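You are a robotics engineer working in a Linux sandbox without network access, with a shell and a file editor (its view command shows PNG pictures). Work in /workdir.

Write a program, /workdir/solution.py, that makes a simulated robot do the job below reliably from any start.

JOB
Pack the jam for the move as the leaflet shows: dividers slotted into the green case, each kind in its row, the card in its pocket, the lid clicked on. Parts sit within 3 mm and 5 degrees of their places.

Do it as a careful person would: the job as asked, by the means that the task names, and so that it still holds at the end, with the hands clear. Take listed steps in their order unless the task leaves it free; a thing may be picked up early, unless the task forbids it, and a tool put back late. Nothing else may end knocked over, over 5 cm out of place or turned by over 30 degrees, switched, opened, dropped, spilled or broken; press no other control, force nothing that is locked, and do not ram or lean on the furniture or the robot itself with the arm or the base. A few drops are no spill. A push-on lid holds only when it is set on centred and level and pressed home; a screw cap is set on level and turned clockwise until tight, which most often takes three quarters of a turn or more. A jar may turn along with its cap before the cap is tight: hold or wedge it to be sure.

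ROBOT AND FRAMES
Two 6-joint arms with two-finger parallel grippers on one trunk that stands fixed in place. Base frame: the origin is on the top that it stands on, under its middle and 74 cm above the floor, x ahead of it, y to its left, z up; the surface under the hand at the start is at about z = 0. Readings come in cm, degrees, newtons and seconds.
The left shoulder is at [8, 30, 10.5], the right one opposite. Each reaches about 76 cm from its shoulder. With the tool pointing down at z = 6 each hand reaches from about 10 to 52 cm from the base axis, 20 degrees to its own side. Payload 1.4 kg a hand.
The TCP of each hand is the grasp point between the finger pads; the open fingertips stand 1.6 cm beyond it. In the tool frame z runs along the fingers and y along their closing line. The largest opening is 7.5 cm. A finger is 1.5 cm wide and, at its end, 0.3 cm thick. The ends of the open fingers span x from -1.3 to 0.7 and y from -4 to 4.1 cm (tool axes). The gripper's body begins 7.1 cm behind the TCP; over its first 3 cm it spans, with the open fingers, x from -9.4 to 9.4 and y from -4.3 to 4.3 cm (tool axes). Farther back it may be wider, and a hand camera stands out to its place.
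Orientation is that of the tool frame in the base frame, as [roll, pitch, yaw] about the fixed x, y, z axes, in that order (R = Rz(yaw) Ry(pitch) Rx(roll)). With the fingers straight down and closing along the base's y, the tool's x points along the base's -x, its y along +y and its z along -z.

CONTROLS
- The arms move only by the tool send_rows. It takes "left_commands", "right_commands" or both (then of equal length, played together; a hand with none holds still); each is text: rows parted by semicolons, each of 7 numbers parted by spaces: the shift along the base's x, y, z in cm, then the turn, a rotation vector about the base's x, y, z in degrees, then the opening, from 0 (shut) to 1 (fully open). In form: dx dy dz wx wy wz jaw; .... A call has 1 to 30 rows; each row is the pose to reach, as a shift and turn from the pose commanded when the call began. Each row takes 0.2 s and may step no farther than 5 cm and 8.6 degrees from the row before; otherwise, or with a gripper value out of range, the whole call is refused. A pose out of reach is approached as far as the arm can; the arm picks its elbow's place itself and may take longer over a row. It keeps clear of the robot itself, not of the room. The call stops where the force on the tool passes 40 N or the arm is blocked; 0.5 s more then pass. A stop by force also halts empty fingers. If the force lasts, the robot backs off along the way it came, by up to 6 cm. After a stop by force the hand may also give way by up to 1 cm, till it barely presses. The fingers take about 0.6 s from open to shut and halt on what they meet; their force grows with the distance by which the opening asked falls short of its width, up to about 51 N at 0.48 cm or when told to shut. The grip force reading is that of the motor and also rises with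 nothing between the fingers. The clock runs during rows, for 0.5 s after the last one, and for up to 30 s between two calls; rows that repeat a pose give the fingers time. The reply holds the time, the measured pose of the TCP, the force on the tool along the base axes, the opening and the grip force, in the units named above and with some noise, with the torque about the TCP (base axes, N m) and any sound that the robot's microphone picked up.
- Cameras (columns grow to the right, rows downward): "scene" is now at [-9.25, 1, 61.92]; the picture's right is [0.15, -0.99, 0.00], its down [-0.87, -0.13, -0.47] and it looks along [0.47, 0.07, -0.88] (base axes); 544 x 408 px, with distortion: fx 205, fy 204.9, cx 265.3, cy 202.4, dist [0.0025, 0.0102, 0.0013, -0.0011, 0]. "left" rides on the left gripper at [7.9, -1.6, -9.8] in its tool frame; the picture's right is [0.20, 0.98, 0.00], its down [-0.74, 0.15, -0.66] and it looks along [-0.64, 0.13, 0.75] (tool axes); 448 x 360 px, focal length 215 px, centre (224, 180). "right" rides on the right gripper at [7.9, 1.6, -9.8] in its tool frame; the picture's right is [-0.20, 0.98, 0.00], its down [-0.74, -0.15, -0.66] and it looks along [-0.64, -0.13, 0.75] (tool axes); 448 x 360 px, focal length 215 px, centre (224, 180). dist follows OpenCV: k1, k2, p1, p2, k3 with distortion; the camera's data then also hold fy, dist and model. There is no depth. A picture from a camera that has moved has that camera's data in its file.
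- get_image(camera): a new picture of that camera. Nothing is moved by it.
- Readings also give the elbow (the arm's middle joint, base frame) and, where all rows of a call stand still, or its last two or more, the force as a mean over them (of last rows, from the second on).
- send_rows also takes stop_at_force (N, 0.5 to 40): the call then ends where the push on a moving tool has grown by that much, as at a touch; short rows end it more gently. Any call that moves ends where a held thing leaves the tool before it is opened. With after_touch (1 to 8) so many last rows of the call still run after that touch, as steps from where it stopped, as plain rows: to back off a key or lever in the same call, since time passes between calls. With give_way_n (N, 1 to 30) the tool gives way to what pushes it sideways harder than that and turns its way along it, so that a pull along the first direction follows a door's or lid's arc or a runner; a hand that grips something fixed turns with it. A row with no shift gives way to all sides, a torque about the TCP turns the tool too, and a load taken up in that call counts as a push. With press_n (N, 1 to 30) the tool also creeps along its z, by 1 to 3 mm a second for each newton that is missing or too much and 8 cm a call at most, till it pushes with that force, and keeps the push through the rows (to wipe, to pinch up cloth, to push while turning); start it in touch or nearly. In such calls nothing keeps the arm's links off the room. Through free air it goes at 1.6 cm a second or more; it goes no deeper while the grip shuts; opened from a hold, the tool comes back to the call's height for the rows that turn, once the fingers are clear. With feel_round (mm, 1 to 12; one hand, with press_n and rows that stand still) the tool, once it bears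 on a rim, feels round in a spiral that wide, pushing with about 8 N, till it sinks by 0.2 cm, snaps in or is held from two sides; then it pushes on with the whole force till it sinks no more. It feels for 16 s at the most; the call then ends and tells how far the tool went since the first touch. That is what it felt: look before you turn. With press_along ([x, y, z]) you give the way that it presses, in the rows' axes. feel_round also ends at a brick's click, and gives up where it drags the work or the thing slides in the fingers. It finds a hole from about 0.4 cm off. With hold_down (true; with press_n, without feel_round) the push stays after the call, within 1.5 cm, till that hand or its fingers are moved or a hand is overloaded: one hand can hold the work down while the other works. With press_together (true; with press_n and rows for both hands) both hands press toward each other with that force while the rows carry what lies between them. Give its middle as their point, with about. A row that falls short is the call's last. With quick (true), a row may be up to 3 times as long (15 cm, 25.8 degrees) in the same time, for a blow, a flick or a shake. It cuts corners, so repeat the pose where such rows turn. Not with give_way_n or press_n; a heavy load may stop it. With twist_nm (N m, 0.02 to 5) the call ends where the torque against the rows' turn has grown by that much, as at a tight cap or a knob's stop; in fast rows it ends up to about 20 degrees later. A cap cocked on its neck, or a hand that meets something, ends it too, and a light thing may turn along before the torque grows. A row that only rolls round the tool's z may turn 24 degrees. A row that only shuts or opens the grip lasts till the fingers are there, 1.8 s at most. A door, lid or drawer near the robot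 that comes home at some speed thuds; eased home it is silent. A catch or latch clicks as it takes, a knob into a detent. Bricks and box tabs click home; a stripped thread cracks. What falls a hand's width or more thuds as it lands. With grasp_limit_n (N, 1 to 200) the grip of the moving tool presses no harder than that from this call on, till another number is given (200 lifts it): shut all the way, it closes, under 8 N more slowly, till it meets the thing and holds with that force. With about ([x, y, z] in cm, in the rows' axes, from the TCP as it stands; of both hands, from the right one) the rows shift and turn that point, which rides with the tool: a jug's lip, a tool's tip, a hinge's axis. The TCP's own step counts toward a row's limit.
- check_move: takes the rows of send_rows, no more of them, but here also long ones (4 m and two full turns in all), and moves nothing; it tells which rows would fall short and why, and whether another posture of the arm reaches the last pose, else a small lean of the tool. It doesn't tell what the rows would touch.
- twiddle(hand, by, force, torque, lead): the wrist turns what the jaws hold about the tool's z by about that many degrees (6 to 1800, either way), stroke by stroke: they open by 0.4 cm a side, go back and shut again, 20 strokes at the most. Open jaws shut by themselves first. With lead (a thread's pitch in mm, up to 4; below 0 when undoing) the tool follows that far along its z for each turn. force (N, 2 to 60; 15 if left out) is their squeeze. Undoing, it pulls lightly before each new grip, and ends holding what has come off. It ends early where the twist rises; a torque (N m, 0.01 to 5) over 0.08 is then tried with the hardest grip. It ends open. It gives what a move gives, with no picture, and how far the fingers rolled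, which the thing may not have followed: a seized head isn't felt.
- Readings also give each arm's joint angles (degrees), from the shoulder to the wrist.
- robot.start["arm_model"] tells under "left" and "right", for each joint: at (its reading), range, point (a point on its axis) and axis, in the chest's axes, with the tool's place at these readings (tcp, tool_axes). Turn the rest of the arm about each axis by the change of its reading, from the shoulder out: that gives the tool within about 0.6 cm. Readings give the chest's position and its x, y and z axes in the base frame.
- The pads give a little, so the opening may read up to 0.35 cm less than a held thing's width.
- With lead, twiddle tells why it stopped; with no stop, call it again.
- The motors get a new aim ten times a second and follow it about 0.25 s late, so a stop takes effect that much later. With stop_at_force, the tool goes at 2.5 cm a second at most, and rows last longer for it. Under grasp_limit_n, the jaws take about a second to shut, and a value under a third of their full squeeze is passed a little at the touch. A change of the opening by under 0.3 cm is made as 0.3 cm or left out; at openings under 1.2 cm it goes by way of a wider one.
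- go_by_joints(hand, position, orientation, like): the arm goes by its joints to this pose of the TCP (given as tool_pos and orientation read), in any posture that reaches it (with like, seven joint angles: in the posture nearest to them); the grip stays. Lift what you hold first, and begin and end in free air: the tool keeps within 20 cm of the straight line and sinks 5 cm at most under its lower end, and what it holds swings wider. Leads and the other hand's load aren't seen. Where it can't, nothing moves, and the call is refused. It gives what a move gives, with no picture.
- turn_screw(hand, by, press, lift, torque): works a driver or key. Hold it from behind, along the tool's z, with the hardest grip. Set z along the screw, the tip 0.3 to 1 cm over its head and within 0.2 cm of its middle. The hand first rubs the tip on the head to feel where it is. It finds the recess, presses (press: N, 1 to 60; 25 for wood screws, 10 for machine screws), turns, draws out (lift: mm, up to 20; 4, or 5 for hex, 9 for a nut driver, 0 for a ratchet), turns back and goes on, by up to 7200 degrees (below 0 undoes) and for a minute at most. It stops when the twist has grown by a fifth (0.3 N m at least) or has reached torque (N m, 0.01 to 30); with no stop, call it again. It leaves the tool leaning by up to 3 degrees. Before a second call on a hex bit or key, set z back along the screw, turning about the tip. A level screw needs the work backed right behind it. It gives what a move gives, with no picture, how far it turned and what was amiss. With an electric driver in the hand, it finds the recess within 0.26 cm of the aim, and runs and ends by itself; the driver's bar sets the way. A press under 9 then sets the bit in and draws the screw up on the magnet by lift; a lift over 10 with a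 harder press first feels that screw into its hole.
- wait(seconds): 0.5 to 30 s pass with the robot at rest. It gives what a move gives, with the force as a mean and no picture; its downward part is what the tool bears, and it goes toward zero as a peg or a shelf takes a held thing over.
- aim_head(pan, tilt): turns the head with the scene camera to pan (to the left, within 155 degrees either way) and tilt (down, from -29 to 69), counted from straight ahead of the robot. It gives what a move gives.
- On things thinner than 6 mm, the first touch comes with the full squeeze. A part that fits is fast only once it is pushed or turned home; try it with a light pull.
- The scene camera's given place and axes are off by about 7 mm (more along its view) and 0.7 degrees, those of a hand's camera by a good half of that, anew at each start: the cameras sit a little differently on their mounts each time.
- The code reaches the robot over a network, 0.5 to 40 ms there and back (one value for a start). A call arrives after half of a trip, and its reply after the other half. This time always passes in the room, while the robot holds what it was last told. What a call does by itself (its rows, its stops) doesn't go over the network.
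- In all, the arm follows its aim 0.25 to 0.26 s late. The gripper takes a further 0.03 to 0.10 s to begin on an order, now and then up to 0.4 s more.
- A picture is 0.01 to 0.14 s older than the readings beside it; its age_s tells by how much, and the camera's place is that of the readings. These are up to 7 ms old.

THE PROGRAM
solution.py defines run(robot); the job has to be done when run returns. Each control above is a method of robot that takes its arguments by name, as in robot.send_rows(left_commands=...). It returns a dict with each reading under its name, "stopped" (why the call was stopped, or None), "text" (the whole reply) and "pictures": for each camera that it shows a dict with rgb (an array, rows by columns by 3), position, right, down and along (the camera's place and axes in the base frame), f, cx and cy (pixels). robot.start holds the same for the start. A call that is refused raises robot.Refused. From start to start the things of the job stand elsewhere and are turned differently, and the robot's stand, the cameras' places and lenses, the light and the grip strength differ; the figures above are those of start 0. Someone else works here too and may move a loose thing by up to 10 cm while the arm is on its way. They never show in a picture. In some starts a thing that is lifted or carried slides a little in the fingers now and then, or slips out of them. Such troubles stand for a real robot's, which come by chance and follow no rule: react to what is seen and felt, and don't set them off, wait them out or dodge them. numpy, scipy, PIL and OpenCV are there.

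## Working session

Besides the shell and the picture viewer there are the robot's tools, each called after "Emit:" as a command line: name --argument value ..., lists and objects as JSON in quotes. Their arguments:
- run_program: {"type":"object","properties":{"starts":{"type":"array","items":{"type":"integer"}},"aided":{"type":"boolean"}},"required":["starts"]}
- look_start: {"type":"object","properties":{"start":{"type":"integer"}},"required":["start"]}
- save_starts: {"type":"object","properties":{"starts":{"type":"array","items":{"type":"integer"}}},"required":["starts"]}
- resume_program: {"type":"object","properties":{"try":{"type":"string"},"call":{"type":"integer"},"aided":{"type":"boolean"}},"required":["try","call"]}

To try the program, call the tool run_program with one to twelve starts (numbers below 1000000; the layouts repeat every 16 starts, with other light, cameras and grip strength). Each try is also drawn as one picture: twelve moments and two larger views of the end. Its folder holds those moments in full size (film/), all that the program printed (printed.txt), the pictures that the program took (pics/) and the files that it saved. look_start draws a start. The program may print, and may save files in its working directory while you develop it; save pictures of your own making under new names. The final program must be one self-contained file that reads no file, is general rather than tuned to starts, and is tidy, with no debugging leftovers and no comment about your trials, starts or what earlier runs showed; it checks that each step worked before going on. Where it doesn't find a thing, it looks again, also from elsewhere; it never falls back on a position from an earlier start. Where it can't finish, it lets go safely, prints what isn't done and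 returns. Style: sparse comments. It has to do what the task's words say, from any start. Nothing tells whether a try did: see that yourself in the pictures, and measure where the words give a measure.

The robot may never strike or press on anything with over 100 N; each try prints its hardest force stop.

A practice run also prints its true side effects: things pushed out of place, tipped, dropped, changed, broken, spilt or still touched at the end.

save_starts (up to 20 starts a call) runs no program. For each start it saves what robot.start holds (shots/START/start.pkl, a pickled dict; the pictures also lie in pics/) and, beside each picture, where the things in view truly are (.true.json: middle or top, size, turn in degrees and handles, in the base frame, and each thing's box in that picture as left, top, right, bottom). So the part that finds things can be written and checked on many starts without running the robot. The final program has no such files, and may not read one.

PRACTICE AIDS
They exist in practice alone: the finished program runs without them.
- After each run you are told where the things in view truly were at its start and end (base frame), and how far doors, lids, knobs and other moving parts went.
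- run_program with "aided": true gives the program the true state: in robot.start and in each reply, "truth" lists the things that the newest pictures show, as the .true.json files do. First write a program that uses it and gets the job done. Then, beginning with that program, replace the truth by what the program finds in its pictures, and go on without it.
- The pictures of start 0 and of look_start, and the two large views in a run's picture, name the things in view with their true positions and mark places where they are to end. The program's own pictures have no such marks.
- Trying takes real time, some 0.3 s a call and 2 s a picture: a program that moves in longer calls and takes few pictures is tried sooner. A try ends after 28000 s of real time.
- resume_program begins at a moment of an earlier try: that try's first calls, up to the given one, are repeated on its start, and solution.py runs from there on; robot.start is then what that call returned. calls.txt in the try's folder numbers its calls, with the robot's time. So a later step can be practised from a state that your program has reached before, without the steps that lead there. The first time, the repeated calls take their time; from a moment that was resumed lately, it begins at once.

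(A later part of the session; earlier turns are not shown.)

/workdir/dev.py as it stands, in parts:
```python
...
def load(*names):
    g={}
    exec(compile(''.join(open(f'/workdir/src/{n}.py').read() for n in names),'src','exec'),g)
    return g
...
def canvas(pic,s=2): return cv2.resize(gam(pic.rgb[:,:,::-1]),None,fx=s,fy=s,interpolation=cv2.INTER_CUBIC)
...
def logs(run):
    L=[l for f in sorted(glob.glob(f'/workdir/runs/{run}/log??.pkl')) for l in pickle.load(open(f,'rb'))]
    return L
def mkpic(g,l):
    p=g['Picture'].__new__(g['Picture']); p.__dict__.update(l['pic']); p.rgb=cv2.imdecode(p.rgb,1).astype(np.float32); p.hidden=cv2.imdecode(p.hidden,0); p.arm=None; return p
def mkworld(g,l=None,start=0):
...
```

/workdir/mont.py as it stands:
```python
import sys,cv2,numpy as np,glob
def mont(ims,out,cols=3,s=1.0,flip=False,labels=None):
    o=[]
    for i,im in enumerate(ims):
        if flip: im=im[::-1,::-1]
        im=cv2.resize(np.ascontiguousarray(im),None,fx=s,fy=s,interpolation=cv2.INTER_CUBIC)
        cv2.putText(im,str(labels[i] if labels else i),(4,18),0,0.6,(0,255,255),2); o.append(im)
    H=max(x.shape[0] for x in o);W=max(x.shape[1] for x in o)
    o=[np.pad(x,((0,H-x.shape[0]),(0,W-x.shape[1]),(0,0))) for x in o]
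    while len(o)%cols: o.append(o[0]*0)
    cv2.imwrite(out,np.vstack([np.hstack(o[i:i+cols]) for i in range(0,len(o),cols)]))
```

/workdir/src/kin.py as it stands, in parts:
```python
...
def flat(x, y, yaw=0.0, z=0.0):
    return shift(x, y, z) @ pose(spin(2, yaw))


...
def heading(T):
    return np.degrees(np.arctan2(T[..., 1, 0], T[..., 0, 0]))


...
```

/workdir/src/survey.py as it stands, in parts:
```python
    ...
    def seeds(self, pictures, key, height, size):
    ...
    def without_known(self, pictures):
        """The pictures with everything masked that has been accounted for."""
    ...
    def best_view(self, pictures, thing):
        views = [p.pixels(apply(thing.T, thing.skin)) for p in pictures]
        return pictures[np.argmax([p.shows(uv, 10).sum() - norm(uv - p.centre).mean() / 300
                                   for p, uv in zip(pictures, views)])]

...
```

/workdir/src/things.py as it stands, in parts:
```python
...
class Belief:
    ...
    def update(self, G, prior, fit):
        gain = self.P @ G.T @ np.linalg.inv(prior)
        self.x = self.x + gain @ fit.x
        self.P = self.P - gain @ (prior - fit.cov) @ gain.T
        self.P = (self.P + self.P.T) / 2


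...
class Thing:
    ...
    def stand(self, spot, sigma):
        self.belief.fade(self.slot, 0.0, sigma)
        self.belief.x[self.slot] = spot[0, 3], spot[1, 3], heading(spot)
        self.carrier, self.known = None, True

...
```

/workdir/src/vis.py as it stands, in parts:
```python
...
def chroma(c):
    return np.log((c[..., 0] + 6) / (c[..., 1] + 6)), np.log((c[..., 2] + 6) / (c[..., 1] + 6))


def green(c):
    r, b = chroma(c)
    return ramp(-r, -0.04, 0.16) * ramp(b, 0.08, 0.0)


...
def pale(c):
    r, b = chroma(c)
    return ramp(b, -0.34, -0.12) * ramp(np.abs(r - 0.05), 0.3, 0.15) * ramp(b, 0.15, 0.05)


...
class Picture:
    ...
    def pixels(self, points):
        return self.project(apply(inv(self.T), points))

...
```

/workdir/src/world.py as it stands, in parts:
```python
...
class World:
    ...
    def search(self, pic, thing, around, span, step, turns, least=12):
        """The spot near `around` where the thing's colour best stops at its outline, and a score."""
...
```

```bash
cd /workdir; cat src/job.py | sed -n 421,806p
```

```text
        grips, base = usual(thing), thing.carrier or thing

        def tool(z=0.0):
            return shift(z=z) @ thing.T @ grips.turns[turn] @ grips.tool[grip]

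        arm.line(tool(2.3), PAD)
        self.follow_up(arm, base)
        arm.settle(tool(2.3), PAD, 0.25, 2)
        arm.line(tool(), PAD, 1.0)
        self.follow_up(arm, base)
        if arm.settle(tool(), PAD, 0.15, 2) > 0.6:
            arm.failures.append(tool())
            raise Trouble('the fingers do not get down to the %s' % thing.name)
        bottom = thing.bottom
        self.grasp(arm, thing, thing.T @ grips.turns[turn], grips)
        thing.ready = True
        if base is self.case:
            arm.line(shift(z=RIM + 0.5 - bottom) @ arm.T, thing.local[:3, 3], 1.0)
        self.rise(arm, 8.0)
        self.check_load(arm, arm.look(), True)

    def grasp(self, arm, thing, T, grips, grip=0):
        """Shuts the fingers on a thing at pose T; the pads centre it and square it up."""
        pads, opening = inv(arm.T) @ T @ grips.pads[grip], arm.width
        arm.open_to(0, grips.squeeze)
        if abs(arm.width - grips.width) > 0.6 or arm.width < 0.08:
            arm.open_to(opening)
            raise Trouble('the fingers miss the %s' % thing.name) if thing.carrier in self.arms else Lost(thing)
        pitch = np.degrees(np.arctan2(pads[0, 2], pads[2, 2]))
        thing.ride(arm, pose(spin(1, pitch), pads[:3, 3] * [1, 0, 1]) @ inv(grips.pads[grip]))
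        arm.held, arm.held_width, arm.lift = thing, arm.width, WEIGHTS[thing.name]

    def seize(self, arm, thing, grips, turn, grip):
        """Closes in on a thing that lies askew or in the other hand, along the fingers."""
        def tool(back):
            return thing.T @ grips.turns[turn] @ grips.tool[grip] @ shift(z=-back)

        arm.open_to(grips.opening + (thing.carrier in self.arms))
        self.hover(arm, tool(7), PAD)
        first = thing.local
        try:
            for spread, back in ((1.0, 5), (0.5, 3.5), (0.3, 1.3), (0.15, 1.3)):
                thing.local = self.pinpoint(arm.look(), thing, spread, first if spread == 0.5 else None)
                if arm.settle(tool(back), PAD, 0.2, 2) > (0.8 if spread < 0.2 else 1.2):
                    raise Trouble('the fingers do not get to the %s' % thing.name)
            arm.line(tool(-0.3 if grips.sink and apply(thing.T, thing.middle)[2] < 1 else 0), PAD, 0.5)
            self.grasp(arm, thing, thing.T @ grips.turns[turn], grips, grip)
        except Trouble:
            arm.failures.append(tool(0))
            arm.line(arm.T @ shift(z=-5), PAD, 1.0)
            raise
        thing.ready = grips.usual and thing not in self.jars

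    def rescue(self, thing):
        cost, arm, grips, turn, grip = self.plan_rescue(thing, thing.T)
        if np.isinf(cost):
            return self.drag(thing)
        self.make_way(arm)
        self.seize(arm, thing, grips, turn, grip)
        arm.line(shift(z=1.8) @ arm.T, PAD, 0.5)
        self.rise(arm, 8.0)
        if grips.usual:
            self.check_load(arm, arm.look(), True)

    def drag(self, thing):
        arm, tool, move = self.plan_drag(thing)
        self.make_way(arm)
        arm.open_to(0)
        self.hover(arm, shift(z=7) @ tool, TIP)
        for spread, height in ((1.0, 4), (0.5, 1)):
            before, thing.local = apply(thing.T, thing.middle), self.pinpoint(arm.look(), thing, spread)
            tool = pose(p=apply(thing.T, thing.middle) - before) @ tool
            arm.settle(shift(z=height) @ tool, TIP, 0.3, 1)
        arm.lift = -4.0
        try:
            for T in (tool, move @ tool):
                arm.line(shift(z=-0.3) @ T, TIP, 0.6)
        finally:
            arm.lift, thing.local = 0.0, move @ thing.local
            thing.lose()
        self.look_around()

    def hand_over(self, giver, sites):
        taker, thing = next(arm for arm in self.arms if arm is not giver), giver.held
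        offer, grips, turn, grip = self.plan_handover(giver, taker, sites)
        taker.park()
        giver.travel(offer)
        self.seize(taker, thing, grips, turn, grip)
        giver.held, giver.lift = None, 0.0
        giver.open_to(giver.width + 1.5)
        giver.line(giver.T @ shift(z=-7), PAD, 1.0)
        giver.park()

    def put(self, arm, site):
        thing = arm.held
        cost = self.rate_put(arm, thing, site, True)
        if np.isinf(cost.min()):
            raise Trouble('the %s cannot be set down as it is held' % thing.name)
        turn = usual(thing).turns[cost.argmin()]

        def at(z, aside=(0, 0), cant=0):
            """The tool's pose and pivot that hold the thing's foot, or its lower corner, at height z over the site."""
            corner = shift(np.sign(cant) * thing.bulk[0][0])
            T = shift(z=z - site.seat) @ site.T @ shift(*aside) @ corner @ pose(spin(1, cant)) @ inv(corner)
            return T @ turn @ inv(thing.local), thing.local[:3, 3]

        self.make_way(arm)
        self.hover(arm, *at(max(site.clear + 1, 8)))
        if site.carrier:
            self.insert(arm, site, at)
        if thing is self.lid and site.carrier:
            self.press_lid(arm)
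        else:
            self.set_down(arm, site, at)
        self.let_go(arm, site)
        for _ in range(3 if thing in self.jars and site.carrier else 0):
            off, share = self.misfit(arm, thing, site)
            if share < 0.6 or norm(off[:2]) < 0.15:
                break
            self.grasp(arm, thing, site.T @ twist(off) @ turn, usual(thing))
            self.set_down(arm, site, at)
            self.let_go(arm, site)
        self.rise(arm, max(10.0, apply(arm.T, PAD)[2] + 3))
        if site.carrier:
            self.check_seat(arm, thing, site)

    def insert(self, arm, site, at):
        """Lines the load up over its seat and feels it in, a little aside where it catches.

        Into a tight mouth it goes corner first; then it is drawn against that end and set straight.
        """
        thing, z, cants = arm.held, max(site.entry - 1.2, site.seat + 0.2), np.array([0, 1, -1]) * site.cant
        tools = np.array([at(z, cant=cant)[0] for cant in cants])
        cant = cants[(self.rate(arm, tools, 2, 4, arm.width, [thing, self.case]) + [20, 0, 0]).argmin()]
        ahead = np.array([np.sign(cant), 0])

        def look(doubt=False):
            self.check_load(arm, self.follow_up(arm, self.case), doubt and thing in self.plates, doubt)

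        look(thing in self.plates)
        arm.settle(*at(site.clear + 0.8), 0.4, 2)
        for attempt, aside in enumerate(site.lead + self.ASIDES):
            mouth = aside - 0.5 * ahead
            arm.line(*at(site.entry + 0.6, mouth, cant), 1.0)
            for doubt in (attempt > 0, False):
                look(doubt)
                arm.settle(*at(site.entry + 0.6, mouth, cant), 0.06 if thing in self.plates else 0.1)
            if arm.line(*at(z, mouth, cant), 0.5):
                break
            if thing.bottom > (z + site.entry) / 2:
                continue
            if cant:
                arm.line(*at(z, aside + 0.1 * ahead, cant), 0.5)
                arm.line(*at(z, 0.25 * ahead), 0.5)
            if thing is not self.lid:
                arm.line(*at(site.seat + 0.4), 1.0)
            if thing.T[2, 3] < site.seat + 1.1:
                return look()
        thing.ready = False
        raise Trouble('the %s does not go in' % thing.name)

    def set_down(self, arm, site, at):
        """Lowers the load onto its seat; a jar is set down again until it stands in the middle."""
        thing, aside = arm.held, np.zeros(2)
        centred = thing in self.jars and site.carrier
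        for _ in range(4):
            arm.lift = WEIGHTS[thing.name]
            arm.line(*at(site.seat + 0.4, aside), 1.0)
            within = 0.08 if centred else 0.3
            if thing.bottom > site.seat + 1.3 or arm.settle(*at(site.seat + 0.3, aside), within, 2) > 1:
                raise Trouble('something is in the way of the %s' % thing.name)
            arm.lift = 0.0
            arm.line(*at(site.seat - 0.2, aside), 0.5)
            off, share = self.misfit(arm, thing, site) if centred else (None, 0)
            if share < 0.6 or norm(off[:2]) < 0.11:
                return
            aside = np.clip(aside - 0.7 * off[:2], -0.5, 0.5)

    def let_go(self, arm, site):
        thing, arm.held, arm.lift = arm.held, None, 0.0
        arm.open_to(release(usual(thing).width))
        if site.carrier:
            thing.ride(site.carrier, site.local)
        else:
            thing.stand(site.T, (0.3, 0.3, 1))

    def check_seat(self, arm, thing, site):
        """Counts a site as filled once its thing is seen there; one that is off is set again."""
        off, share = self.misfit(arm, thing, site)
        for wish in self.VIEWS[:3]:
            if share < 0.6:
                arm.travel(self.view(arm, self.case.xy, *wish))
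                off, share = max((off, share), self.misfit(arm, thing, site), key=lambda found: found[1])
        if share < 0.4:
            raise Lost(thing, 'is not seen in its place')
        site.tries += 1
        if thing is self.lid or norm(off[:3]) < (0.2 if thing in self.jars else 0.3) or site.tries > 2:
            site.thing = thing
        thing.ride(site.carrier, site.local if site.thing and thing in self.plates else site.local @ twist(off))

    def review(self, sites):
        """Looks over the packed jars from several sides, and reopens the site of any that has been nudged."""
        offs = {site: [] for site in sites if site.thing in self.jars}
        for wish in self.VIEWS:
            with contextlib.suppress(Trouble):
                arm = self.onlooker(self.case.xy)
                arm.travel(self.view(arm, self.case.xy, *wish))
                pic = self.follow_up(arm, self.case)
                for site in offs:
                    off, share = self.misfit(arm, site.thing, site, pic)
                    offs[site] += [off] * bool(share > 0.6)
        for site in offs:
            off = np.median(offs[site] or [np.zeros(6)], 0)
            if norm(off[:2]) > 0.2:
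                site.thing.ride(self.case, site.local @ twist(off))
                site.thing = None

    def press_lid(self, arm):
        """Presses harder and harder until the lid snaps on, then tries it with a light pull."""
        self.heard, force = '', 0.0
        arm.lift, arm.bias = 0.0, np.zeros(6)
        rest = np.tile(arm.solve(shift(z=LID_SEAT + 0.1 - self.lid.T[2, 3]) @ arm.T), (5, 1))
        while force < 36 and 'snap' not in self.heard:
            if arm.send(rest, -np.linspace(force, force + 4, 5)):
                force = 0.0
                break
            force += 4
        arm.send(rest, np.linspace(-force, 0, 5))
        height = self.lid.T[2, 3]
        arm.send(rest, np.linspace(2, 5, 5))
        held = self.lid.T[2, 3] - height < 0.45
        arm.send(rest)
        if not held:
            raise Trouble('the lid does not click on')

    # The job

    def pass_on(self, arm, sites):
        """Puts the load in a site; if its grip is unfit for that, on the table or into the other hand."""
        thing = arm.held
        costs = [self.rate_put(arm, thing, site, True).min() for site in sites]
        if thing.ready and np.isfinite(min(costs)):
            return self.put(arm, sites[np.argmin(costs)])
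        stopover = thing not in self.plates and self.stopover_for_load(arm, sites)
        return self.put(arm, stopover) if stopover else self.hand_over(arm, sites)

    def bring(self, things, sites):
        """Takes one of the things one step toward one of the sites."""
        for thing in things:
            if thing.carrier in self.arms:
                return self.pass_on(thing.carrier, sites)
        for thing in things:
            if thing.carrier is Table:
                return self.rescue(thing)
        for thing, site in itertools.product(things, sites):
            if thing.carrier is self.case and not site.tries and np.allclose(thing.local, site.local, atol=0.1):
                arm = self.onlooker(self.case.xy)
                arm.travel(self.view(arm, self.case.xy, *self.VIEWS[0]))
                return self.check_seat(arm, thing, site)
        plan = self.plan(things, sites)
        if plan[0] > 9 and not things[0].carrier:
            self.look_around()
            plan = min(self.plan(things, sites), self.relay(things, sites), key=lambda p: p[0])
        if np.isinf(plan[0]):
            raise Trouble('no arm can bring the %s' % things[0].name)
        _, arm, thing, site, turn, grip = plan
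        self.approach(arm, thing, turn, grip)
        self.take(arm, thing, turn, grip)
        self.put(arm, site)

    def steps(self):
        case, plates = self.case, self.plates
        places = [flat(0, CELL / 2), flat(0, -CELL / 2), flat(CELL / 2, 0, 90), flat(-CELL / 2, 0, 90)]
        for plate, place in zip(plates, places):
            yield [plate], [Site(case, place @ shift(z=FLOOR), RIM, RIM)]
        yield plates[4:], [Site(case, flat(0, POCKET, 0, FLOOR), 3.1, RIM, -0.15, 13)]
        for name, row in zip(KINDS, (CELL, 0, -CELL)):
            yield ([jar for jar in self.jars if jar.name == name],
                   [Site(case, flat(x, row, 0, FLOOR), RIM, FLOOR + JAR_TOP) for x in (-CELL, 0, CELL)])
        yield [self.lid], [Site(case, flat(0, 0, 0, LID_SEAT), RIM + 0.3, FLOOR + JAR_TOP)]

    def prepare(self):
        for arm in self.arms:
            arm.calibrate_camera()
        before = self.scene_pictures()
        self.find_table(before)
        self.find_case(before)
        for arm in self.arms:
            arm.park()
        for arm in self.arms:
            if not (self.case.known and self.calibrate(arm)):
                self.find_case(self.scene_pictures())
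                if not (self.case.known and self.calibrate(arm)):
                    raise Trouble('the case is not found')
        pictures = self.scene_pictures()
        self.head = self.calibrate_head(pictures)
        for pic in before + pictures:
            pic.T = pic.T @ self.head
        self.find_table(pictures)
        self.survey(before + pictures)

    def look_around(self):
        """Finds everything anew; what the parked arms hide is sought with the arms elsewhere."""
        pictures, loose = [], [self.lid] + self.plates + self.jars
        carriers = {self.case} | {plate.carrier for plate in self.plates} & {self.rack}
        for bearing in (100, 45, 0):
            for arm in self.arms:
                with contextlib.suppress(Trouble):
                    self.rise(arm, 9.0 if arm.held else 12.5)
                arm.park(bearing)
            pictures += self.scene_pictures()
            self.survey(pictures)
            if all(thing.known for thing in carriers) and all(thing.known or thing.seen for thing in loose):
                break
        for thing in loose:
            if thing.carrier is self.rack and self.rack.seen and not self.rack.known:
                thing.lose()
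            if thing.seen and not thing.known:
                self.locate(thing, pictures[:3])

    def fill(self, things, sites):
        trouble, troubles = None, 0
        for _ in range(10 + 6 * len(sites)):
            free = [site for site in sites if not site.thing]
            if not free or troubles > 4 + len(sites):
                break
            try:
                if trouble:
                    self.recover(trouble, things)
                loose = [t for t in things if t in self.present() and all(site.thing is not t for site in sites)]
                if not loose or not self.case.known:
                    raise Trouble('the %s is not found' % (self.case if loose else things[0]).name)
                self.bring([t for t in loose if t.carrier is self.case] or loose, free)
                trouble = None
            except Trouble as error:
                trouble, troubles = error, troubles + 1
        if not all(site.thing for site in sites):
            raise trouble or Trouble('the %s does not stay in its place' % things[0].name)

    def recover(self, trouble, things):
        lost = [thing for thing in self.things if thing.carrier is Table]
        if isinstance(trouble, Lost) and trouble.thing is self.rack:
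            others = any(plate.carrier is self.rack for plate in self.plates if plate not in things)
            lost += things + [self.rack] * others
        elif isinstance(trouble, Lost):
            lost.append(trouble.thing)
        for thing in lost:
            thing.lose()
        self.look_around()

    def pack(self, steps):
        self.prepare()
        contents = [site for _, sites in steps[:-1] for site in sites]
        for _ in range(3):
            if not all(site.thing for site in contents):
                for step in steps[:-1]:
                    self.fill(*step)
                self.review(contents)
        for step in steps:
            self.fill(*step)

    def finish(self):
        """Sets down whatever a hand still holds, and clears the hands."""
        for arm in self.arms:
            with contextlib.suppress(Trouble, self.robot.Refused):
                stopover = arm.held and self.stopover_for_load(arm, [])
                if stopover:
                    self.put(arm, stopover)
            with contextlib.suppress(Trouble, self.robot.Refused):
                if arm.held:
                    arm.line(shift(z=-arm.held.bottom) @ arm.T, PAD, 0.5)
                    arm.drop()
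                self.rise(arm, 10.0)
                arm.park()


def run(robot):
    packer = Packer(robot)
    steps = list(packer.steps())
    try:
        packer.pack(steps)
    except (Trouble, robot.Refused) as trouble:
        missing = [things[0].name for things, sites in steps for site in sites if not site.thing]
        print('Stopped: %s. Not in place: %s.' % (trouble, ', '.join(missing)))
    finally:
        packer.finish()
```

```bash
cd /workdir; cat src/strays.py; cat dev.py show.py; cat src/dbg.py
```

```text
# ---------------------------------------------------------------- things that lie in any pose

# Colours as logarithms of red / green, blue / green and brightness, less those of the table: mean and spread.
TINTS = {'wood': (0, 0, -0.05, 0.035, 0.06, 0.35), 'shade': (0.06, -0.1, -0.8, 0.06, 0.14, 0.5),
         'white': (-0.16, 0.23, -0.4, 0.07, 0.07, 0.6), 'veil': (-0.12, 0.15, 0.05, 0.04, 0.07, 0.2),
         'green': (-0.66, 0.14, -1.1, 0.22, 0.09, 0.6), 'blue': (-0.5, 0.65, -1.1, 0.19, 0.13, 0.55),
         'card': (0.6, 0.17, -0.7, 0.32, 0.15, 0.55),
         'cherry jam': (0.5, 0.13, -1.15, 0.28, 0.15, 0.4), 'cherry cap': (0.77, 0.23, -0.5, 0.24, 0.08, 0.4),
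         'peach jam': (0.28, -0.7, -0.6, 0.08, 0.33, 0.4), 'peach cap': (0.02, -0.72, -0.2, 0.07, 0.28, 0.38),
         'fig jam': (0.14, 0.18, -1.1, 0.1, 0.16, 0.42), 'fig cap': (0.16, 0.78, -0.5, 0.09, 0.15, 0.4)}
PAINTS = {'case': [{'green': 1}], 'rack': [], 'white divider': [{'white': 1}], 'blue divider': [{'blue': 1}],
          'card': [{'card': 0.8, 'white': 0.2}], 'lid': [{'green': 1}, {'veil': 0.7, 'white': 0.3}],
          **{name: [{name[:-3] + 'jam': 0.8, 'white': 0.2}, {name[:-3] + 'cap': 1, 'white': 0.01}] for name in KINDS}}


def patch(xs, zs):
    return np.array([(x, 0, z) for x in xs for z in zs])


def climb(score, T, keeps, spreads, free, lever):
    """Improves poses by random steps in the `free` base axes, and keeps ever fewer of them."""
    random, T = np.random.default_rng(0), T[:, None]
    for keep, spread in zip(keeps, spreads):
        scores = score(T.reshape(-1, 4, 4)).reshape(T.shape[:2])
        best = np.argsort(-scores.max(1))[:int(keep)]
        found = T[best, scores[best].argmax(1)]
        steps = random.normal(size=(max(12, 200 // len(best)), 6)) * spread * free
        steps *= random.random(steps.shape) < 0.6
        steps[0] = 0
        turns = Rotation.from_rotvec(steps[:, 3:] / lever).as_matrix()
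        T = pose(turns @ found[:, None, :3, :3], found[:, None, :3, 3] + steps[:, :3])
    return found


class Stray:
    """Finds the pose of a lost thing that explains most of its colours in pictures from several sides."""
    SPACINGS, STEP, SPAN, HEIGHT = (1.5, 0.8, 0.4), 0.5, 20, 14

    # What tells top from bottom: slots, print, cap. A colour, its points, and the turns that look alike.
    TELLTALES = {'white divider': (lambda c: -pale(c), patch((-2.95, 2.95), np.linspace(2.6, 4.1, 6)), 180),
                 'blue divider': (lambda c: -blue(c), patch((-2.95, 2.95), np.linspace(0.3, 1.8, 6)), 180),
                 'card': (ink, patch(np.linspace(-2.2, 2.2, 15), np.linspace(5.2, 5.9, 4)), 90)}

    def __init__(self, world, thing, spot, pictures):
        self.world, self.thing, self.spot = world, thing, spot
        self.centred, self.lever = pose(p=-thing.middle), max(thing.bulk[0][0], 3.5)
        self.surfaces = []
        for spacing in self.SPACINGS:
            parts = [part for shape in thing.shapes for part in shape.surface(spacing)]
            points, normals = map(np.vstack, zip(*parts))
            self.surfaces.append((points - thing.middle, normals,
                                  np.concatenate([[i] * len(part[0]) for i, part in enumerate(parts)])))
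        self.views = [view for view in map(self.evidence, pictures) if view]
        axes = [np.arange(c - self.SPAN, c + self.SPAN, self.STEP) for c in spot]
        self.grid = np.stack(np.meshgrid(*axes, np.arange(-1.5, self.HEIGHT, self.STEP), indexing='ij'), -1)
        self.room = world.room(self.grid, [world.case]).astype(np.float32)
        if thing in world.plates:
            self.room = np.maximum(self.room, np.minimum(world.room(self.grid, [world.case, world.rack]), 0))

    def evidence(self, pic):
        """How much more each pixel looks like each part than like what is known there, and the depth of that."""
        world, uv = self.world, np.stack(np.meshgrid(*map(np.arange, pic.size)), -1)
        rays, foot = pic.rays(uv[::2, ::2]).reshape(-1, 3), pic.on_plane(uv, 0.0)
        clutter = (~world.in_the_open(pic, foot - [1.5, 0, 0]) | ~world.on_table(foot, 1.5)
                   | (np.abs(np.abs(foot[..., :2]) - np.abs(world.arms[0].chain.base[:2])) < (5, 12)).all(-1))
        front, covers = np.full(uv.shape[:2], 1e3, np.float32), {}
        for thing in world.present():
            for shape in thing.shapes if norm(thing.xy - self.spot) < 45 else []:
                depth = np.minimum(shape.depth(inv(pic.T) @ thing.T, rays), 1e3).astype(np.float32)
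                depth = cv2.resize(depth.reshape(uv[::2, ::2].shape[:2]), pic.size, interpolation=cv2.INTER_NEAREST)
                covers[thing.name] = np.minimum(covers.get(thing.name, 1e3), cv2.erode(depth, np.ones((7, 7))))
                front = front if shape.clear else np.minimum(front, depth)
        shown = pic.shows(uv) & (norm(foot[..., :2] - self.spot) < 35)
        bare = shown & ~clutter & (np.min([front, *covers.values()], 0) == 1e3)
        if bare.sum() < 300:
            return None
        colour = np.dstack(chroma(pic.rgb) + (np.log(pic.rgb + 6).mean(-1),))
        colour -= np.median(colour[bare], 0)
        like = {name: np.exp(-0.5 * norm((colour - tint[:3]) / tint[3:]) ** 2) / np.prod(tint[3:])
                for name, tint in TINTS.items()}

        def parts(name):
            return np.array([sum(like[tint] * share for tint, share in paint.items()) for paint in PAINTS[name]])

        own = parts(self.thing.name)
        known = like['wood'] + 0.1 * like['shade'] + clutter * (3 * like['white'] + like['veil'] + 0.4 * own.sum(0))
        known += sum((depth < 1e3) * parts(name).sum(0) for name, depth in covers.items())
        gain = ((own - known) / (own.sum(0) + known + 1) * shown).astype(np.float32)
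        scale = pic.f[0] / norm(np.r_[self.spot, 3] - pic.T[:3, 3])
        maps = [np.vstack([np.dstack([cv2.GaussianBlur(g, (0, 0), 0.25 * spacing * scale) * shown, front])
                           for g in gain]) for spacing in self.SPACINGS]
        return pic, maps

    def gains(self, view, P, part, level):
        """The evidence at points in a view's camera frame, and whether it tells anything."""
        pic, maps = view
        uv = np.clip(pic.project(P), 0, pic.size - 1) + np.multiply.outer(part, (0, pic.size[1]))
        gain, front = np.moveaxis(pic.sample(uv, maps[level]), -1, 0)
        return gain, (P[..., 2] < front + 0.6) & (P[..., 2] > 4) & (gain != 0)

    def explained(self, T, level):
        """Pixels that the thing explains with its middle at poses T, and pixels that it covers."""
        (points, normals, part), total = self.surfaces[level], np.zeros((2, len(T)))
        for view in self.views:
            C = inv(view[0].T) @ T
            P = apply(C, points)
            gain, seen = self.gains(view, P, part, level)
            facing = np.maximum(inv(C)[:, :3, 3] @ normals.T - (points * normals).sum(1), 0)
            area = seen * facing * view[0].f[0] ** 2 / np.maximum(P[..., 2], 4) ** 3
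            total += (gain * area).sum(1), area.sum(1)
        return total

    def score(self, T, level):
        """As explained, but less where the thing would float or be inside another."""
        cells = np.rint((apply(T, self.surfaces[0][0]) - self.grid[0, 0, 0]) / self.STEP).astype(int)
        room = self.room[tuple(np.moveaxis(np.clip(cells, 0, np.array(self.room.shape) - 1), -1, 0))]
        odd = 3 * np.maximum(-room - 0.2, 0).mean(1) + 0.15 * np.maximum(room.min(1) - 0.7, 0)
        odd += 0.3 * np.maximum(T[:, 2, 3] - 10, 0) + ~self.world.on_table(T[:, :3, 3])
        gain, area = self.explained(T, level)
        return gain - odd * area

    def guesses(self, count=15000):
        """Poses that put some point of the thing where the views agree on its colour."""
        random, (points, normals, part) = np.random.default_rng(0), self.surfaces[1]
        grid = self.grid.reshape(len(self.grid), -1, 3)
        votes = np.zeros(grid.shape[:2])
        for view in self.views:
            gain, seen = self.gains(view, apply(inv(view[0].T), grid), part.max() * (self.thing.name != 'lid'), 2)
            votes += np.maximum(gain, -0.3) * seen * (1 if view[0].arm else 0.3)
        weights = np.maximum(votes.ravel() * (self.room.ravel() > -0.4), 0) ** 3 + 1e-9
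        marks = points[part == part.max() * (self.thing.name != 'lid')]
        R = Rotation.from_quat(random.normal(size=(count, 4))).as_matrix()
        level = spin(2, random.uniform(0, 360, count)) @ spin(0, random.choice(self.rests(), count))
        R = np.where((tilt(R) < (50 if self.thing is self.world.lid else 180))[:, None, None], R, level)
        R[::2] = level[::2]
        return (pose(R, grid.reshape(-1, 3)[random.choice(len(weights), count, p=weights / weights.sum())])
                @ pose(p=-marks[random.integers(len(marks), size=count)]))

    def rests(self):
        """The turns about its x by which the thing can rest."""
        return [0] if self.thing is self.world.lid else [0, 90, 180] if self.thing in self.world.jars else [0, 90, -90]

    def improve(self, T, level, keep, free=1):
        spreads = np.geomspace(0.7, 0.2, 10) * self.SPACINGS[level]
        return climb(lambda T: self.score(T, level), T, np.geomspace(*keep, 10), spreads, free, self.lever)

    def rest(self, T):
        """The best pose to be had by sliding poses T about on their level."""
        for level in (1, 2):
            T = self.improve(T, level, (6, 1), (1, 1, 0, 0, 0, 1))
        return T[0]

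    def search(self, seats):
        """The best pose, one at rest or in a seat if that does nearly as well; its carrier and its merit."""
        thing, case = self.thing, self.world.case
        seated = np.reshape([carrier.T @ local for carrier, local in seats], (-1, 4, 4)) @ inv(self.centred)
        T = self.guesses()
        for level, keep in enumerate([(400, 60), (60, 12), (10, 2)]):
            T = self.improve(np.vstack([T, seated]), level, keep)
        bonus = 1.03 if thing is self.world.lid else 1.12
        options = [(T[0], T[0], Table, 1.0)]
        for turn in (90, -90) if thing in self.world.plates else self.rests():
            R = spin(2, np.arange(0, 360, 5)) @ spin(0, turn)
            height = -apply(pose(R[0]), thing.skin - thing.middle)[:, 2].min()
            inside = distance(T[0, :3, 3], case.T, case.bulk[0]) < -0.5
            rest = self.rest(pose(R, np.r_[T[0, :2, 3], height + FLOOR * inside]))
            options.append((rest, rest, Table if turn or inside else None, bonus))
        if seats:
            rest = self.rest(seated)
            off = norm(gap(rest, seated) * [1, 1, 1, 0, 0, 0.15 * (thing not in self.world.jars)])
            if off.min() < 1.2:
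                i = off.argmin()
                options.append((rest, seated[i], seats[i][0], 1.13 if thing.name in KINDS else 1.3))
        seen, T, carriers, bonus = zip(*options)
        best = (self.score(np.array(seen), 2) * bonus).argmax()
        gain, area = self.score(seen[best][None], 2)[0], self.explained(seen[best][None], 2)[1, 0]
        return T[best] @ self.centred, carriers[best], gain / (area + 1000)

    def right_way_up(self, views):
        """The turn of a plate about its middle that agrees with views (picture, pose); one on edge is upright."""
        key, points, step = self.TELLTALES[self.thing.name]
        turns = pose(spin(1, np.arange(0, 360, step)), self.thing.middle) @ self.centred
        if abs(views[0][1][2, 1]) < 0.35 and tilt(views[0][1] @ turns).min() < 30:
            return turns[tilt(views[0][1] @ turns).argmin()]
        points = (points + patch(np.linspace(-0.45, 0.45, 7), [0])[:, None]).reshape(-1, 3)
        evidence = np.zeros(len(turns))
        for pic, T in views:
            uv = pic.pixels(apply(T @ turns, points)).reshape(len(turns), 7, -1, 2)
            seen = pic.shows(uv).all((0, 1))
            evidence += (key(pic.sample(uv)) * seen).sum(2).max(1)
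        return turns[evidence.argmax()]
import pickle, json, glob, sys, numpy as np, cv2
from mont import mont
np.set_printoptions(precision=2,suppress=True,linewidth=170)
def load(*names):
    g={}
    exec(compile(''.join(open(f'/workdir/src/{n}.py').read() for n in names),'src','exec'),g)
    return g
def gam(x,g=0.7): return (255*(np.clip(x,0,255)/255.)**g).astype(np.uint8)
def canvas(pic,s=2): return cv2.resize(gam(pic.rgb[:,:,::-1]),None,fx=s,fy=s,interpolation=cv2.INTER_CUBIC)
def dots(im,uv,col,s=2,r=1):
    for p in np.asarray(uv).reshape(-1,2):
        if np.abs(p).max()<5000: cv2.circle(im,tuple(np.rint(((p+0.5)*s-0.5)*16).astype(int)),int(r*16),col,-1,cv2.LINE_AA,4)
def logs(run):
    L=[l for f in sorted(glob.glob(f'/workdir/runs/{run}/log??.pkl')) for l in pickle.load(open(f,'rb'))]
    return L
def mkpic(g,l):
    p=g['Picture'].__new__(g['Picture']); p.__dict__.update(l['pic']); p.rgb=cv2.imdecode(p.rgb,1).astype(np.float32); p.hidden=cv2.imdecode(p.hidden,0); p.arm=None; return p
def mkworld(g,l=None,start=0):
    class Rb: pass
    Rb.start=pickle.load(open(f'/workdir/shots/{start}/start.pkl','rb')); w=g['Packer'](Rb())
    if l:
        s=l['state']; w.belief.x=s['x'].copy(); w.leaflet=s['leaflet']; w.sides=s.get('sides',w.sides); by={'case':w.case,'rack':w.rack,'left':w.arms[0],'right':w.arms[1],None:None,'table':g['Table']}
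        for a,(q,wd,m,sl) in zip(w.arms,s['arms']): a.q,a.width,a.mount,a.slack=q,wd,m,sl
        for t,(k,T,c,loc,*fl) in zip(w.things,s["things"]):
            t.known,t.seen,t.carrier,t.local=k,k,by[c],loc
            if c in('left','right'): by[c].held=t
    return w
from dev import *
g=load('kin','vis','things','arm','world','survey','strays','job','dbg'); globals().update(g)
ims=[];lab=[]
for a in sys.argv[1:]:
    r,ns=a.split(':'); L=logs(r)
    for n in map(int,ns.split(',')):
        l=min(L,key=lambda l:abs(l['n']-n)); w=mkworld(g,l); p=mkpic(g,l); im=canvas(p,1.25)
        for th in w.present():
            if th is not w.rack and apply(inv(p.T),th.T[:3,3])[2]>3 and (l['tag']=='scene' or norm(th.xy-p.T[:2,3])<22):
                for s in th.shapes:
                    for k,P,N in s.outline(p,inv(p.T)@th.T,True)[:1]: dots(im,p.pixels(apply(th.T,P[::2])),(255,0,255) if th.name!='fig jar' else (0,255,255),1.25,.8)
        ims.append(im if l['tag']=='scene' else im[:360]); lab.append(f"{r[4:]} {l['n']}")
mont(ims,'v/a.png',3,1,labels=lab)


import sys, pickle, time, traceback, functools
np.set_printoptions(precision=2, suppress=True, linewidth=190)
LOG, TRUTH, T0 = [], {}, time.time()
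TN = {'case': 'jam case', 'rack': 'slotted block', 'lid': 'clear lid', 'card': 'fragile card'}
def truth_pose(t):
    T = flat(*t['centre'][:2], t['yaw'], t['foot_top_z'][0])
    return T @ shift(0, .6) if t['name'] == 'jam case' else T
def tr_of(th, tr=None):
    n = TN.get(th.name, th.name.replace(' jar', ' jam jar'))
    c = [t for t in (TRUTH.get('now') if tr is None else tr) or [] if t['name'] == n]
    mid = apply(th.T, UP * th.bulk[-1][2] / 2)
    return min(c, key=lambda t: norm(mid - t['centre'])) if c else None
def rel(w, th):
    """true - believed middle of a thing, relative to the case, in the case's axes; yaw error; true tilt"""
    t, c = tr_of(th), tr_of(w.case) or TRUTH.get('case')
    if not t or not c: return ''
    TRUTH['case'] = c
    C = truth_pose(c); mid = apply(th.T, UP * th.bulk[-1][2] / 2)
    e = apply(inv(C), t['centre']) - apply(inv(w.case.T), mid)
    y = wrap(t['yaw'] - c['yaw'] - heading(th.T) + heading(w.case.T), 180) if 'jar' not in th.name else 0
    return ' | true %s err %s yaw %.1f tilt %.1f/%.1f' % (apply(inv(C), t['centre']), e, y, t['tilt'], tilt(th.T))
def off(th):
    t = tr_of(th, [t for l in LOG[-3:] for t in l['truth'] or []])
    return '| true %s tilt %.0f/%.0f' % (np.array(t['centre']) - apply(th.T, th.middle), t['tilt'], tilt(th.T)) if t else '| unseen'
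class Spy:
    def __init__(s, r): s.r, s.start, s.n, s.clock = r, r.start, 0, 0
    def __getattr__(s, k):
        if k == 'Refused': return s.r.Refused
        def call(**a):
            s.n += 1; rep = getattr(s.r, k)(**a); s.clock = rep.get('clock', s.clock)
            if k == 'get_image': TRUTH['now'] = rep.get('truth')
            for l in rep.get('text', '').split('\n'):
                if 'sound' in l or 'heard' in l or 'click' in l: print('HEARD', s.n, l, rep['right_force'], rep['left_force'])
            if rep.get('stopped'): print('STOP', s.n, rep['stopped'][:70])
            return rep
        return call
def state(w):
    return dict(things=[(t.known, t.T, t.carrier.name if t.carrier else None, t.local) for t in w.things], leaflet=w.leaflet, sides=w.sides,
                arms=[(a.q, a.width, a.mount, a.slack) for a in w.arms], x=w.belief.x.copy())
def hook(cls, name, after=None, before=None):
    f = getattr(cls, name)
    def g(*a, **k):
        if before: before(*a, **k)
        r = f(*a, **k)
        if after: after(r, *a, **k)
        return r
    setattr(cls, name, g)
def keep(w, pic, tag):
    pic.n = w.robot.n
    LOG.append(dict(tag=tag, n=w.robot.n, pic={k: (cv2.imencode('.png', v.astype(np.uint8))[1] if k in ('rgb', 'hidden') else v.copy()) for k, v in vars(pic).items() if k not in ('arm', 'n')}, truth=TRUTH.get('now'), state=state(w)))
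    if len(LOG) % 50 == 0: flush()
def flush():
    i = (len(LOG) - 1) // 50; pickle.dump(LOG[50 * i:], open('log%02d.pkl' % i, 'wb'))
    if len(LOG) % 50 == 0:
        for l in LOG: l['pic'] = None
OUT, BRIEF = sys.stdout, []
class Tee:
    f, line = open('debug.txt', 'w'), ''
    def write(s, x):
        s.f.write(x); s.line += x
        if s.line.endswith('\n'):
            if not s.line.startswith((' ', 'PLAN')): BRIEF.append(s.line)
            s.line = ''; s.f.flush()
    def flush(s): pass
def save(w):
    def pack(o): return {k: ('@', (w.things + w.arms + [Table]).index(v)) if isinstance(v, (Thing, Arm)) or v is Table else v for k, v in vars(o).items() if k not in ('world', 'belief', 'chain', 'shapes', 'robot', 'arms', 'things', 'plates', 'jars', 'troubles')}
    pickle.dump(dict(objs=[pack(o) for o in w.things + w.arms + [w, w.belief]], model=w.robot.start['arm_model']), open('ckpt_%d.pkl' % w.robot.n, 'wb'))
def restore(robot, run, n):
    d = pickle.load(open('/workdir/runs/%s/ckpt_%d.pkl' % (run, n), 'rb')); s = Spy(robot); s.start = dict(robot.start, arm_model=d['model']); s.n = n
    if 'left_tool_pos' not in s.start: s.start.update(robot.wait(seconds=0.5)); s.n += 1
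    w = Packer(s); all_ = w.things + w.arms
    for o, v in zip(all_ + [w, w.belief], d['objs']):
        for k, x in v.items(): setattr(o, k, (all_ + [Table])[x[1]] if isinstance(x, tuple) and len(x) == 2 and isinstance(x[0], str) else x)
    return w
def debug_run(robot, body, resume=None):
    sys.stdout = Tee()
    hook(Arm, 'look', lambda r, a: keep(a.world, r, a.name))
    hook(World, 'mask_arms', lambda r, w, p: p.arm or keep(w, p, 'scene'))
    hook(World, 'measure', lambda r, w, p, t, *a, **k: print('  %d see %s %s %s %.2f/%d' % (p.n, t.name, r[0].x[:6], r[0].x[6:], r[0].share, r[0].count)))
    hook(World, 'refit', lambda r, w, p, t, *a, **k: k or len(a) > 3 and a[3].any() or print('  %d refit %s %s %.2f/%d z %.2f%s' % (p.n, t.name, r[0].x, r[0].share, r[0].count, t.T[2, 3], rel(w, t))))
    hook(Arm, 'settle', lambda r, a, *x, **k: print('  settle %.2f lift %.2f' % (r, a.lift - a.give(a.q)[1:4] @ (a.q - a.command + a.give(a.q) * 0)[1:4] / (a.give(a.q)[1:4] ** 2).sum()), a.bias[:3]))
    hook(Packer, 'plan', lambda r, w, *a: print('PLAN %.1f %s %s %s t=%.0f/%.0f' % (r[0], r[1].name, r[2].name, r[4:], w.robot.clock, time.time() - T0)))
    hook(World, 'seek', lambda r, w, p, t: print(' SEEK %s %.2f' % (t.name, 0), t.known, w.belief.x[t.slot]))
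    hook(Packer, 'relay', lambda r, w, *a: print('RELAY %.1f' % r[0], r[1].name, r[2].name, r[3].T[:3, 3], r[4:]))
    hook(Packer, 'check_load', lambda r, w, a, *x: norm(gap(TRUTH['l'], a.held.local) * [1, 1, 1, .1, .1, .1]) > .3 and print('SLID', w.robot.n, a.held.name, gap(TRUTH['l'], a.held.local)), lambda w, a, *x: TRUTH.update(l=a.held.local))
    hook(Stray, 'search', lambda r, s, *a: print(' STRAY', s.world.robot.n, s.thing.name, '%.2f' % r[2], apply(r[0], s.thing.middle), r[0][2, :3], 'spot', s.spot, 't=%.0f' % (time.time() - T0)))
    hook(Packer, 'locate', lambda r, w, t, s: print('LOCATED', w.robot.n, t.name, t.known and (apply(t.T, t.middle).round(1), t.T[2, :3].round(1), t.carrier and t.carrier.name), off(t)))
    hook(Packer, 'plan_rescue', lambda r, w, t, T: np.allclose(T, t.T) and print('RESCUE %.1f' % r[0], r[1].name, GRIPS[t.name].index(r[2]), r[2].pads[r[4], :3, 3], 'tilt %.0f' % tilt(r[2].at(t.T)[r[3], r[4]])))
    hook(Packer, 'plan_drag', lambda r, w, t: print('DRAG', w.robot.n, r[0].name, r[2][:2, 3], 'tilt %.0f' % tilt(r[1])))
    hook(Packer, 'plan_handover', lambda r, w, a, b, s: print('HANDOVER', w.robot.n, GRIPS[a.held.name].index(r[1]), r[0].round(), 't=%.0f' % (time.time() - T0)))
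    hook(Packer, 'pinpoint', lambda r, w, p, t, s, *o: print('  %d pin %s %.2f' % (p.n, t.name, s), gap(np.eye(4), inv(t.local) @ r), off(t)))
    hook(Packer, 'grasp', lambda r, w, a, *x: print(' GRASP', w.robot.n, a.width))
    hook(Packer, 'recover', None, lambda w, t, *a: print('TROUBLE', w.robot.n, t))
    hook(Packer, 'put', None, lambda w, a, s: print(' PUT', w.robot.n, 'width', a.width))
    hook(Packer, 'bring', None, lambda w, *a: (save(w), print(' CKPT', w.robot.n)))
    hook(Packer, 'look_around', None, lambda w, *a: (save(w), print(' CKPT', w.robot.n)))
    hook(Packer, 'misfit', lambda r, w, a, t, s, p=None: print(' REVIEW %d' % p.n if p else ' DONE' if apply(a.T, PAD)[2] > 9 else ' MISFIT' + ' held' * bool(a.held), t.name, r[0], '%.2f' % r[1], rel(w, t)))
    hook(Arm, 'drop', lambda r, a: print('DROP', a.world.robot.n, a.name, r.name, r.T[:3, 3], 'pad', apply(a.T, PAD)), lambda a: print('drop from', a.held.T[:3, 3]))
    w = restore(robot, *resume) if resume else Packer(Spy(robot))
    try: body(w)
    except Exception: print('Trace', ' '.join(l.strip() for l in traceback.format_exc().split('\n') if '~' not in l and '^' not in l)[-350:])
    finally:
        flush(); sys.stdout = OUT; open('brief.txt', 'w').write(''.join(BRIEF)); print(''.join(l for l in BRIEF if l.startswith(('GIVE', 'FINAL', 'Trace')))[-600:], sum(l.startswith('DROP') for l in BRIEF), 'drops', sum(l.startswith('TROUBLE') for l in BRIEF), 'troubles')
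        print('END t=%.0f/%.0f' % (w.robot.clock, time.time() - T0))
def final(w):
    tr = TRUTH.get('now') or []; c = [t for t in tr if t['name'] == 'jam case']
    if not c: return
    out = ''
    for t in tr:
        if t['name'] in ('jam case', 'slotted block', 'jam leaflet'): continue
        p = apply(inv(truth_pose(c[0])), t['centre'])
        if 'jar' in t['name']: want = np.round(p / CELL) * CELL * [1, 0, 0] + [0, {'c': CELL, 'p': 0, 'f': -CELL}[t['name'][0]], 3.8]
        else: want = {'w': [0, np.sign(p[1]) * 2.95, 2.6], 'b': [np.sign(p[0]) * 2.95, 0, 2.6], 'f': [0, -10.3, 3.8], 'c': [0, 0, 7.2]}[t['name'][0]]
        e = norm(p - want); out += ' %s%.0f' % (t['name'][0] + ('j' if 'jar' in t['name'] else ''), e * 100) + ('/%d' % t['tilt'] if t['tilt'] > 1 else '')
    print('FINAL', out)
def report(r, w, pictures):
    tr = [t for l in LOG if l['tag'] == 'scene' for t in l['truth'] or []]
    out = ''
    for th in [w.case, w.lid, w.plates[0]] + w.jars:
        t = tr_of(th, tr)
        if t: out += ' %.1f/%s' % (norm(truth_pose(t)[:2, 3] - th.xy), '%.0f' % wrap(t['yaw'] - heading(th.T), 360 if th is w.case else 180) if 'jar' not in th.name else (th.carrier is Table) * 'F') if th.known else ' --'
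    print(' SURVEY', w.pocket.round(), w.sides, out)
```

```bash
cd /workdir; cat > t53.py <<'EOF'
from dev import *
g=load('kin','vis','things','arm','world','survey','strays','job','dbg'); globals().update(g)
L=logs('032_start47')
S=[l for l in L if l['tag']=='scene']
print([l['n'] for l in S])
print(S[3]['state']['leaflet'], S[-1]['state']['leaflet'], S[-1]['state']['sides'])
for l in S[3:6]:
    print([(t['name'],t['centre'],t['yaw']) for t in l['truth'] if t['name'] in('clear lid','jam leaflet')])
ims=[]
for l in S[:6]:
    p=mkpic(g,l); im=canvas(p,1); im[p.hidden>0]=im[p.hidden>0]//2+np.array([0,0,100],np.uint8); ims.append(im)
mont(ims,'v/a.png',3,1)
EOF
python t53.py
```

```text
[14, 16, 18, 56, 58, 60, 202, 204, 206, 210, 212, 214, 218, 220, 222, 514, 516, 518, 522, 524, 526, 530, 532, 534, 701, 703, 705, 709, 711, 713, 717, 719, 721, 725, 727, 729, 733, 735, 737, 741, 743, 745, 749, 751, 753, 757, 759, 761, 765, 767, 769, 773, 775, 777, 781, 783, 785, 789, 791, 793, 797, 799, 801, 805, 807, 809, 813, 815, 817, 821, 823, 825]
(np.float64(51.5), np.float64(0.5), 23.0) (np.float64(52.5), np.float64(0.0), 23.0) [-60.5  64.5]
[('clear lid', [43.0, -42.2, 2.8], -66.0)]
[('clear lid', [43.0, -42.2, 2.8], -66.0)]
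[('clear lid', [43.0, -42.2, 2.8], -66.0)]
```

View /workdir/v/a.png

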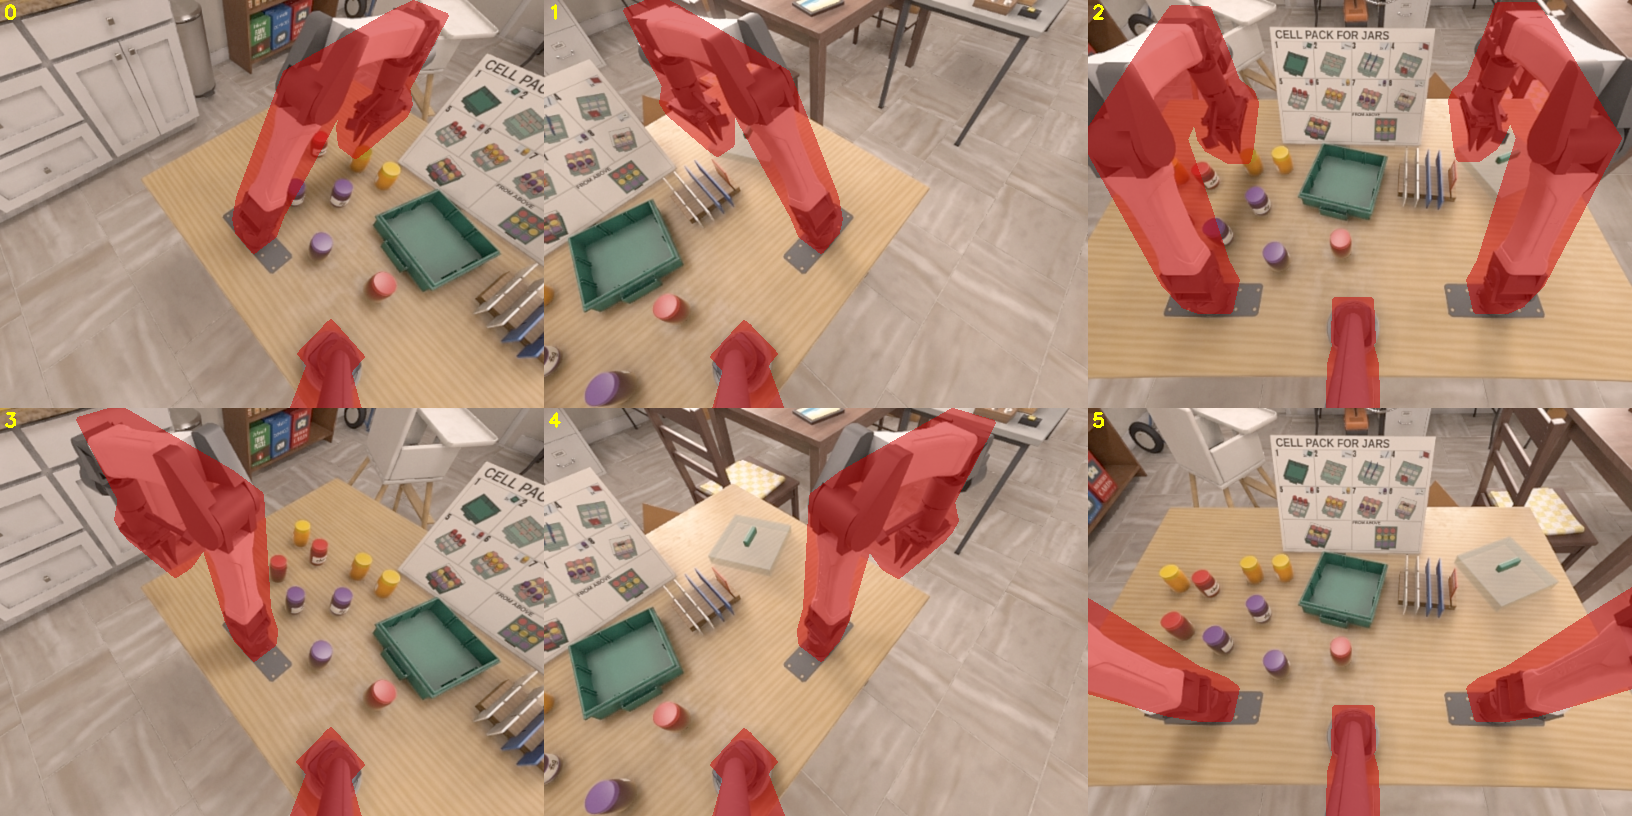

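```bash
cd /workdir; cat > t53.py <<'EOF'
from dev import *
g=load('kin','vis','things','arm','world','survey','strays','job','dbg'); globals().update(g)
L=logs('032_start47')
S=[l for l in L if l['tag']=='scene']
for idx in ([3,4,5],[24,25,26]):
    pics=[mkpic(g,S[i]) for i in idx]
    w=mkworld(g,S[idx[-1]]); th=w.lid
    key, height, size, period, enough = w.MARKS['lid']
    pictures=w.without_known(pics); turns=np.arange(0,period,7.5)
    for seed in w.seeds(pictures,key,height,size):
        th.stand(flat(*seed),(1,1,4)); pic=w.best_view(pictures,th)
        s0,spot=w.search(pic,th,th.T,4.2,0.6,turns,30)
        score,spot=w.search(pic,th,spot,0.9,0.3,np.arange(-6,7,2),30)
        print(seed,pictures.index(pic),s0,score,spot[:2,3],heading(spot))
    th.known=False
p=pics[1]; uv=p.pixels(np.array([43,-42.2,4.5])).astype(int)
c=p.rgb[uv[1]-35:uv[1]+35,uv[0]-45:uv[0]+45]
ims=[cv2.resize(x.astype(np.uint8),None,fx=5,fy=5,interpolation=cv2.INTER_NEAREST) for x in (c[...,::-1],np.dstack([green(c)*255]*3),np.dstack([pale(c)*255]*3))]
mont(ims,'v/a.png',3,1)
print(c[5,5],c[20,45],c[35,45], chroma(c[5,5]),chroma(c[20,45]))
EOF
python t53.py
```

```text
[ 42.5 -42.5] 1 0.6639772268442007 0.43447487170879656 [ 42.5 -41.6] 114.5
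[28. -6.] 2 0.39577390696551346 0.5059492985407511 [32.8 -4.2] 170.5
[24.  6.] 0 0.300704368523189 0.16840520955748478 [25.2  3.9] 77.0
[ 43.  -42.5] 1 0.6555852156419021 0.42865618192232574 [ 43.3 -43.1] 112.5
[50.  -8.5] 2 0.14188082594620552 0.16706807848433375 [45.8 -3.7] 165.0
[ 47.  -49.5] 1 0.38930887075570914 0.30778487278864936 [ 43.1 -44.4] 110.5
[254. 210. 166.] [189. 166. 141.] [138. 161. 140.] (np.float32(0.18540327), np.float32(-0.22778395)) (np.float32(0.12550505), np.float32(-0.1570619))
```

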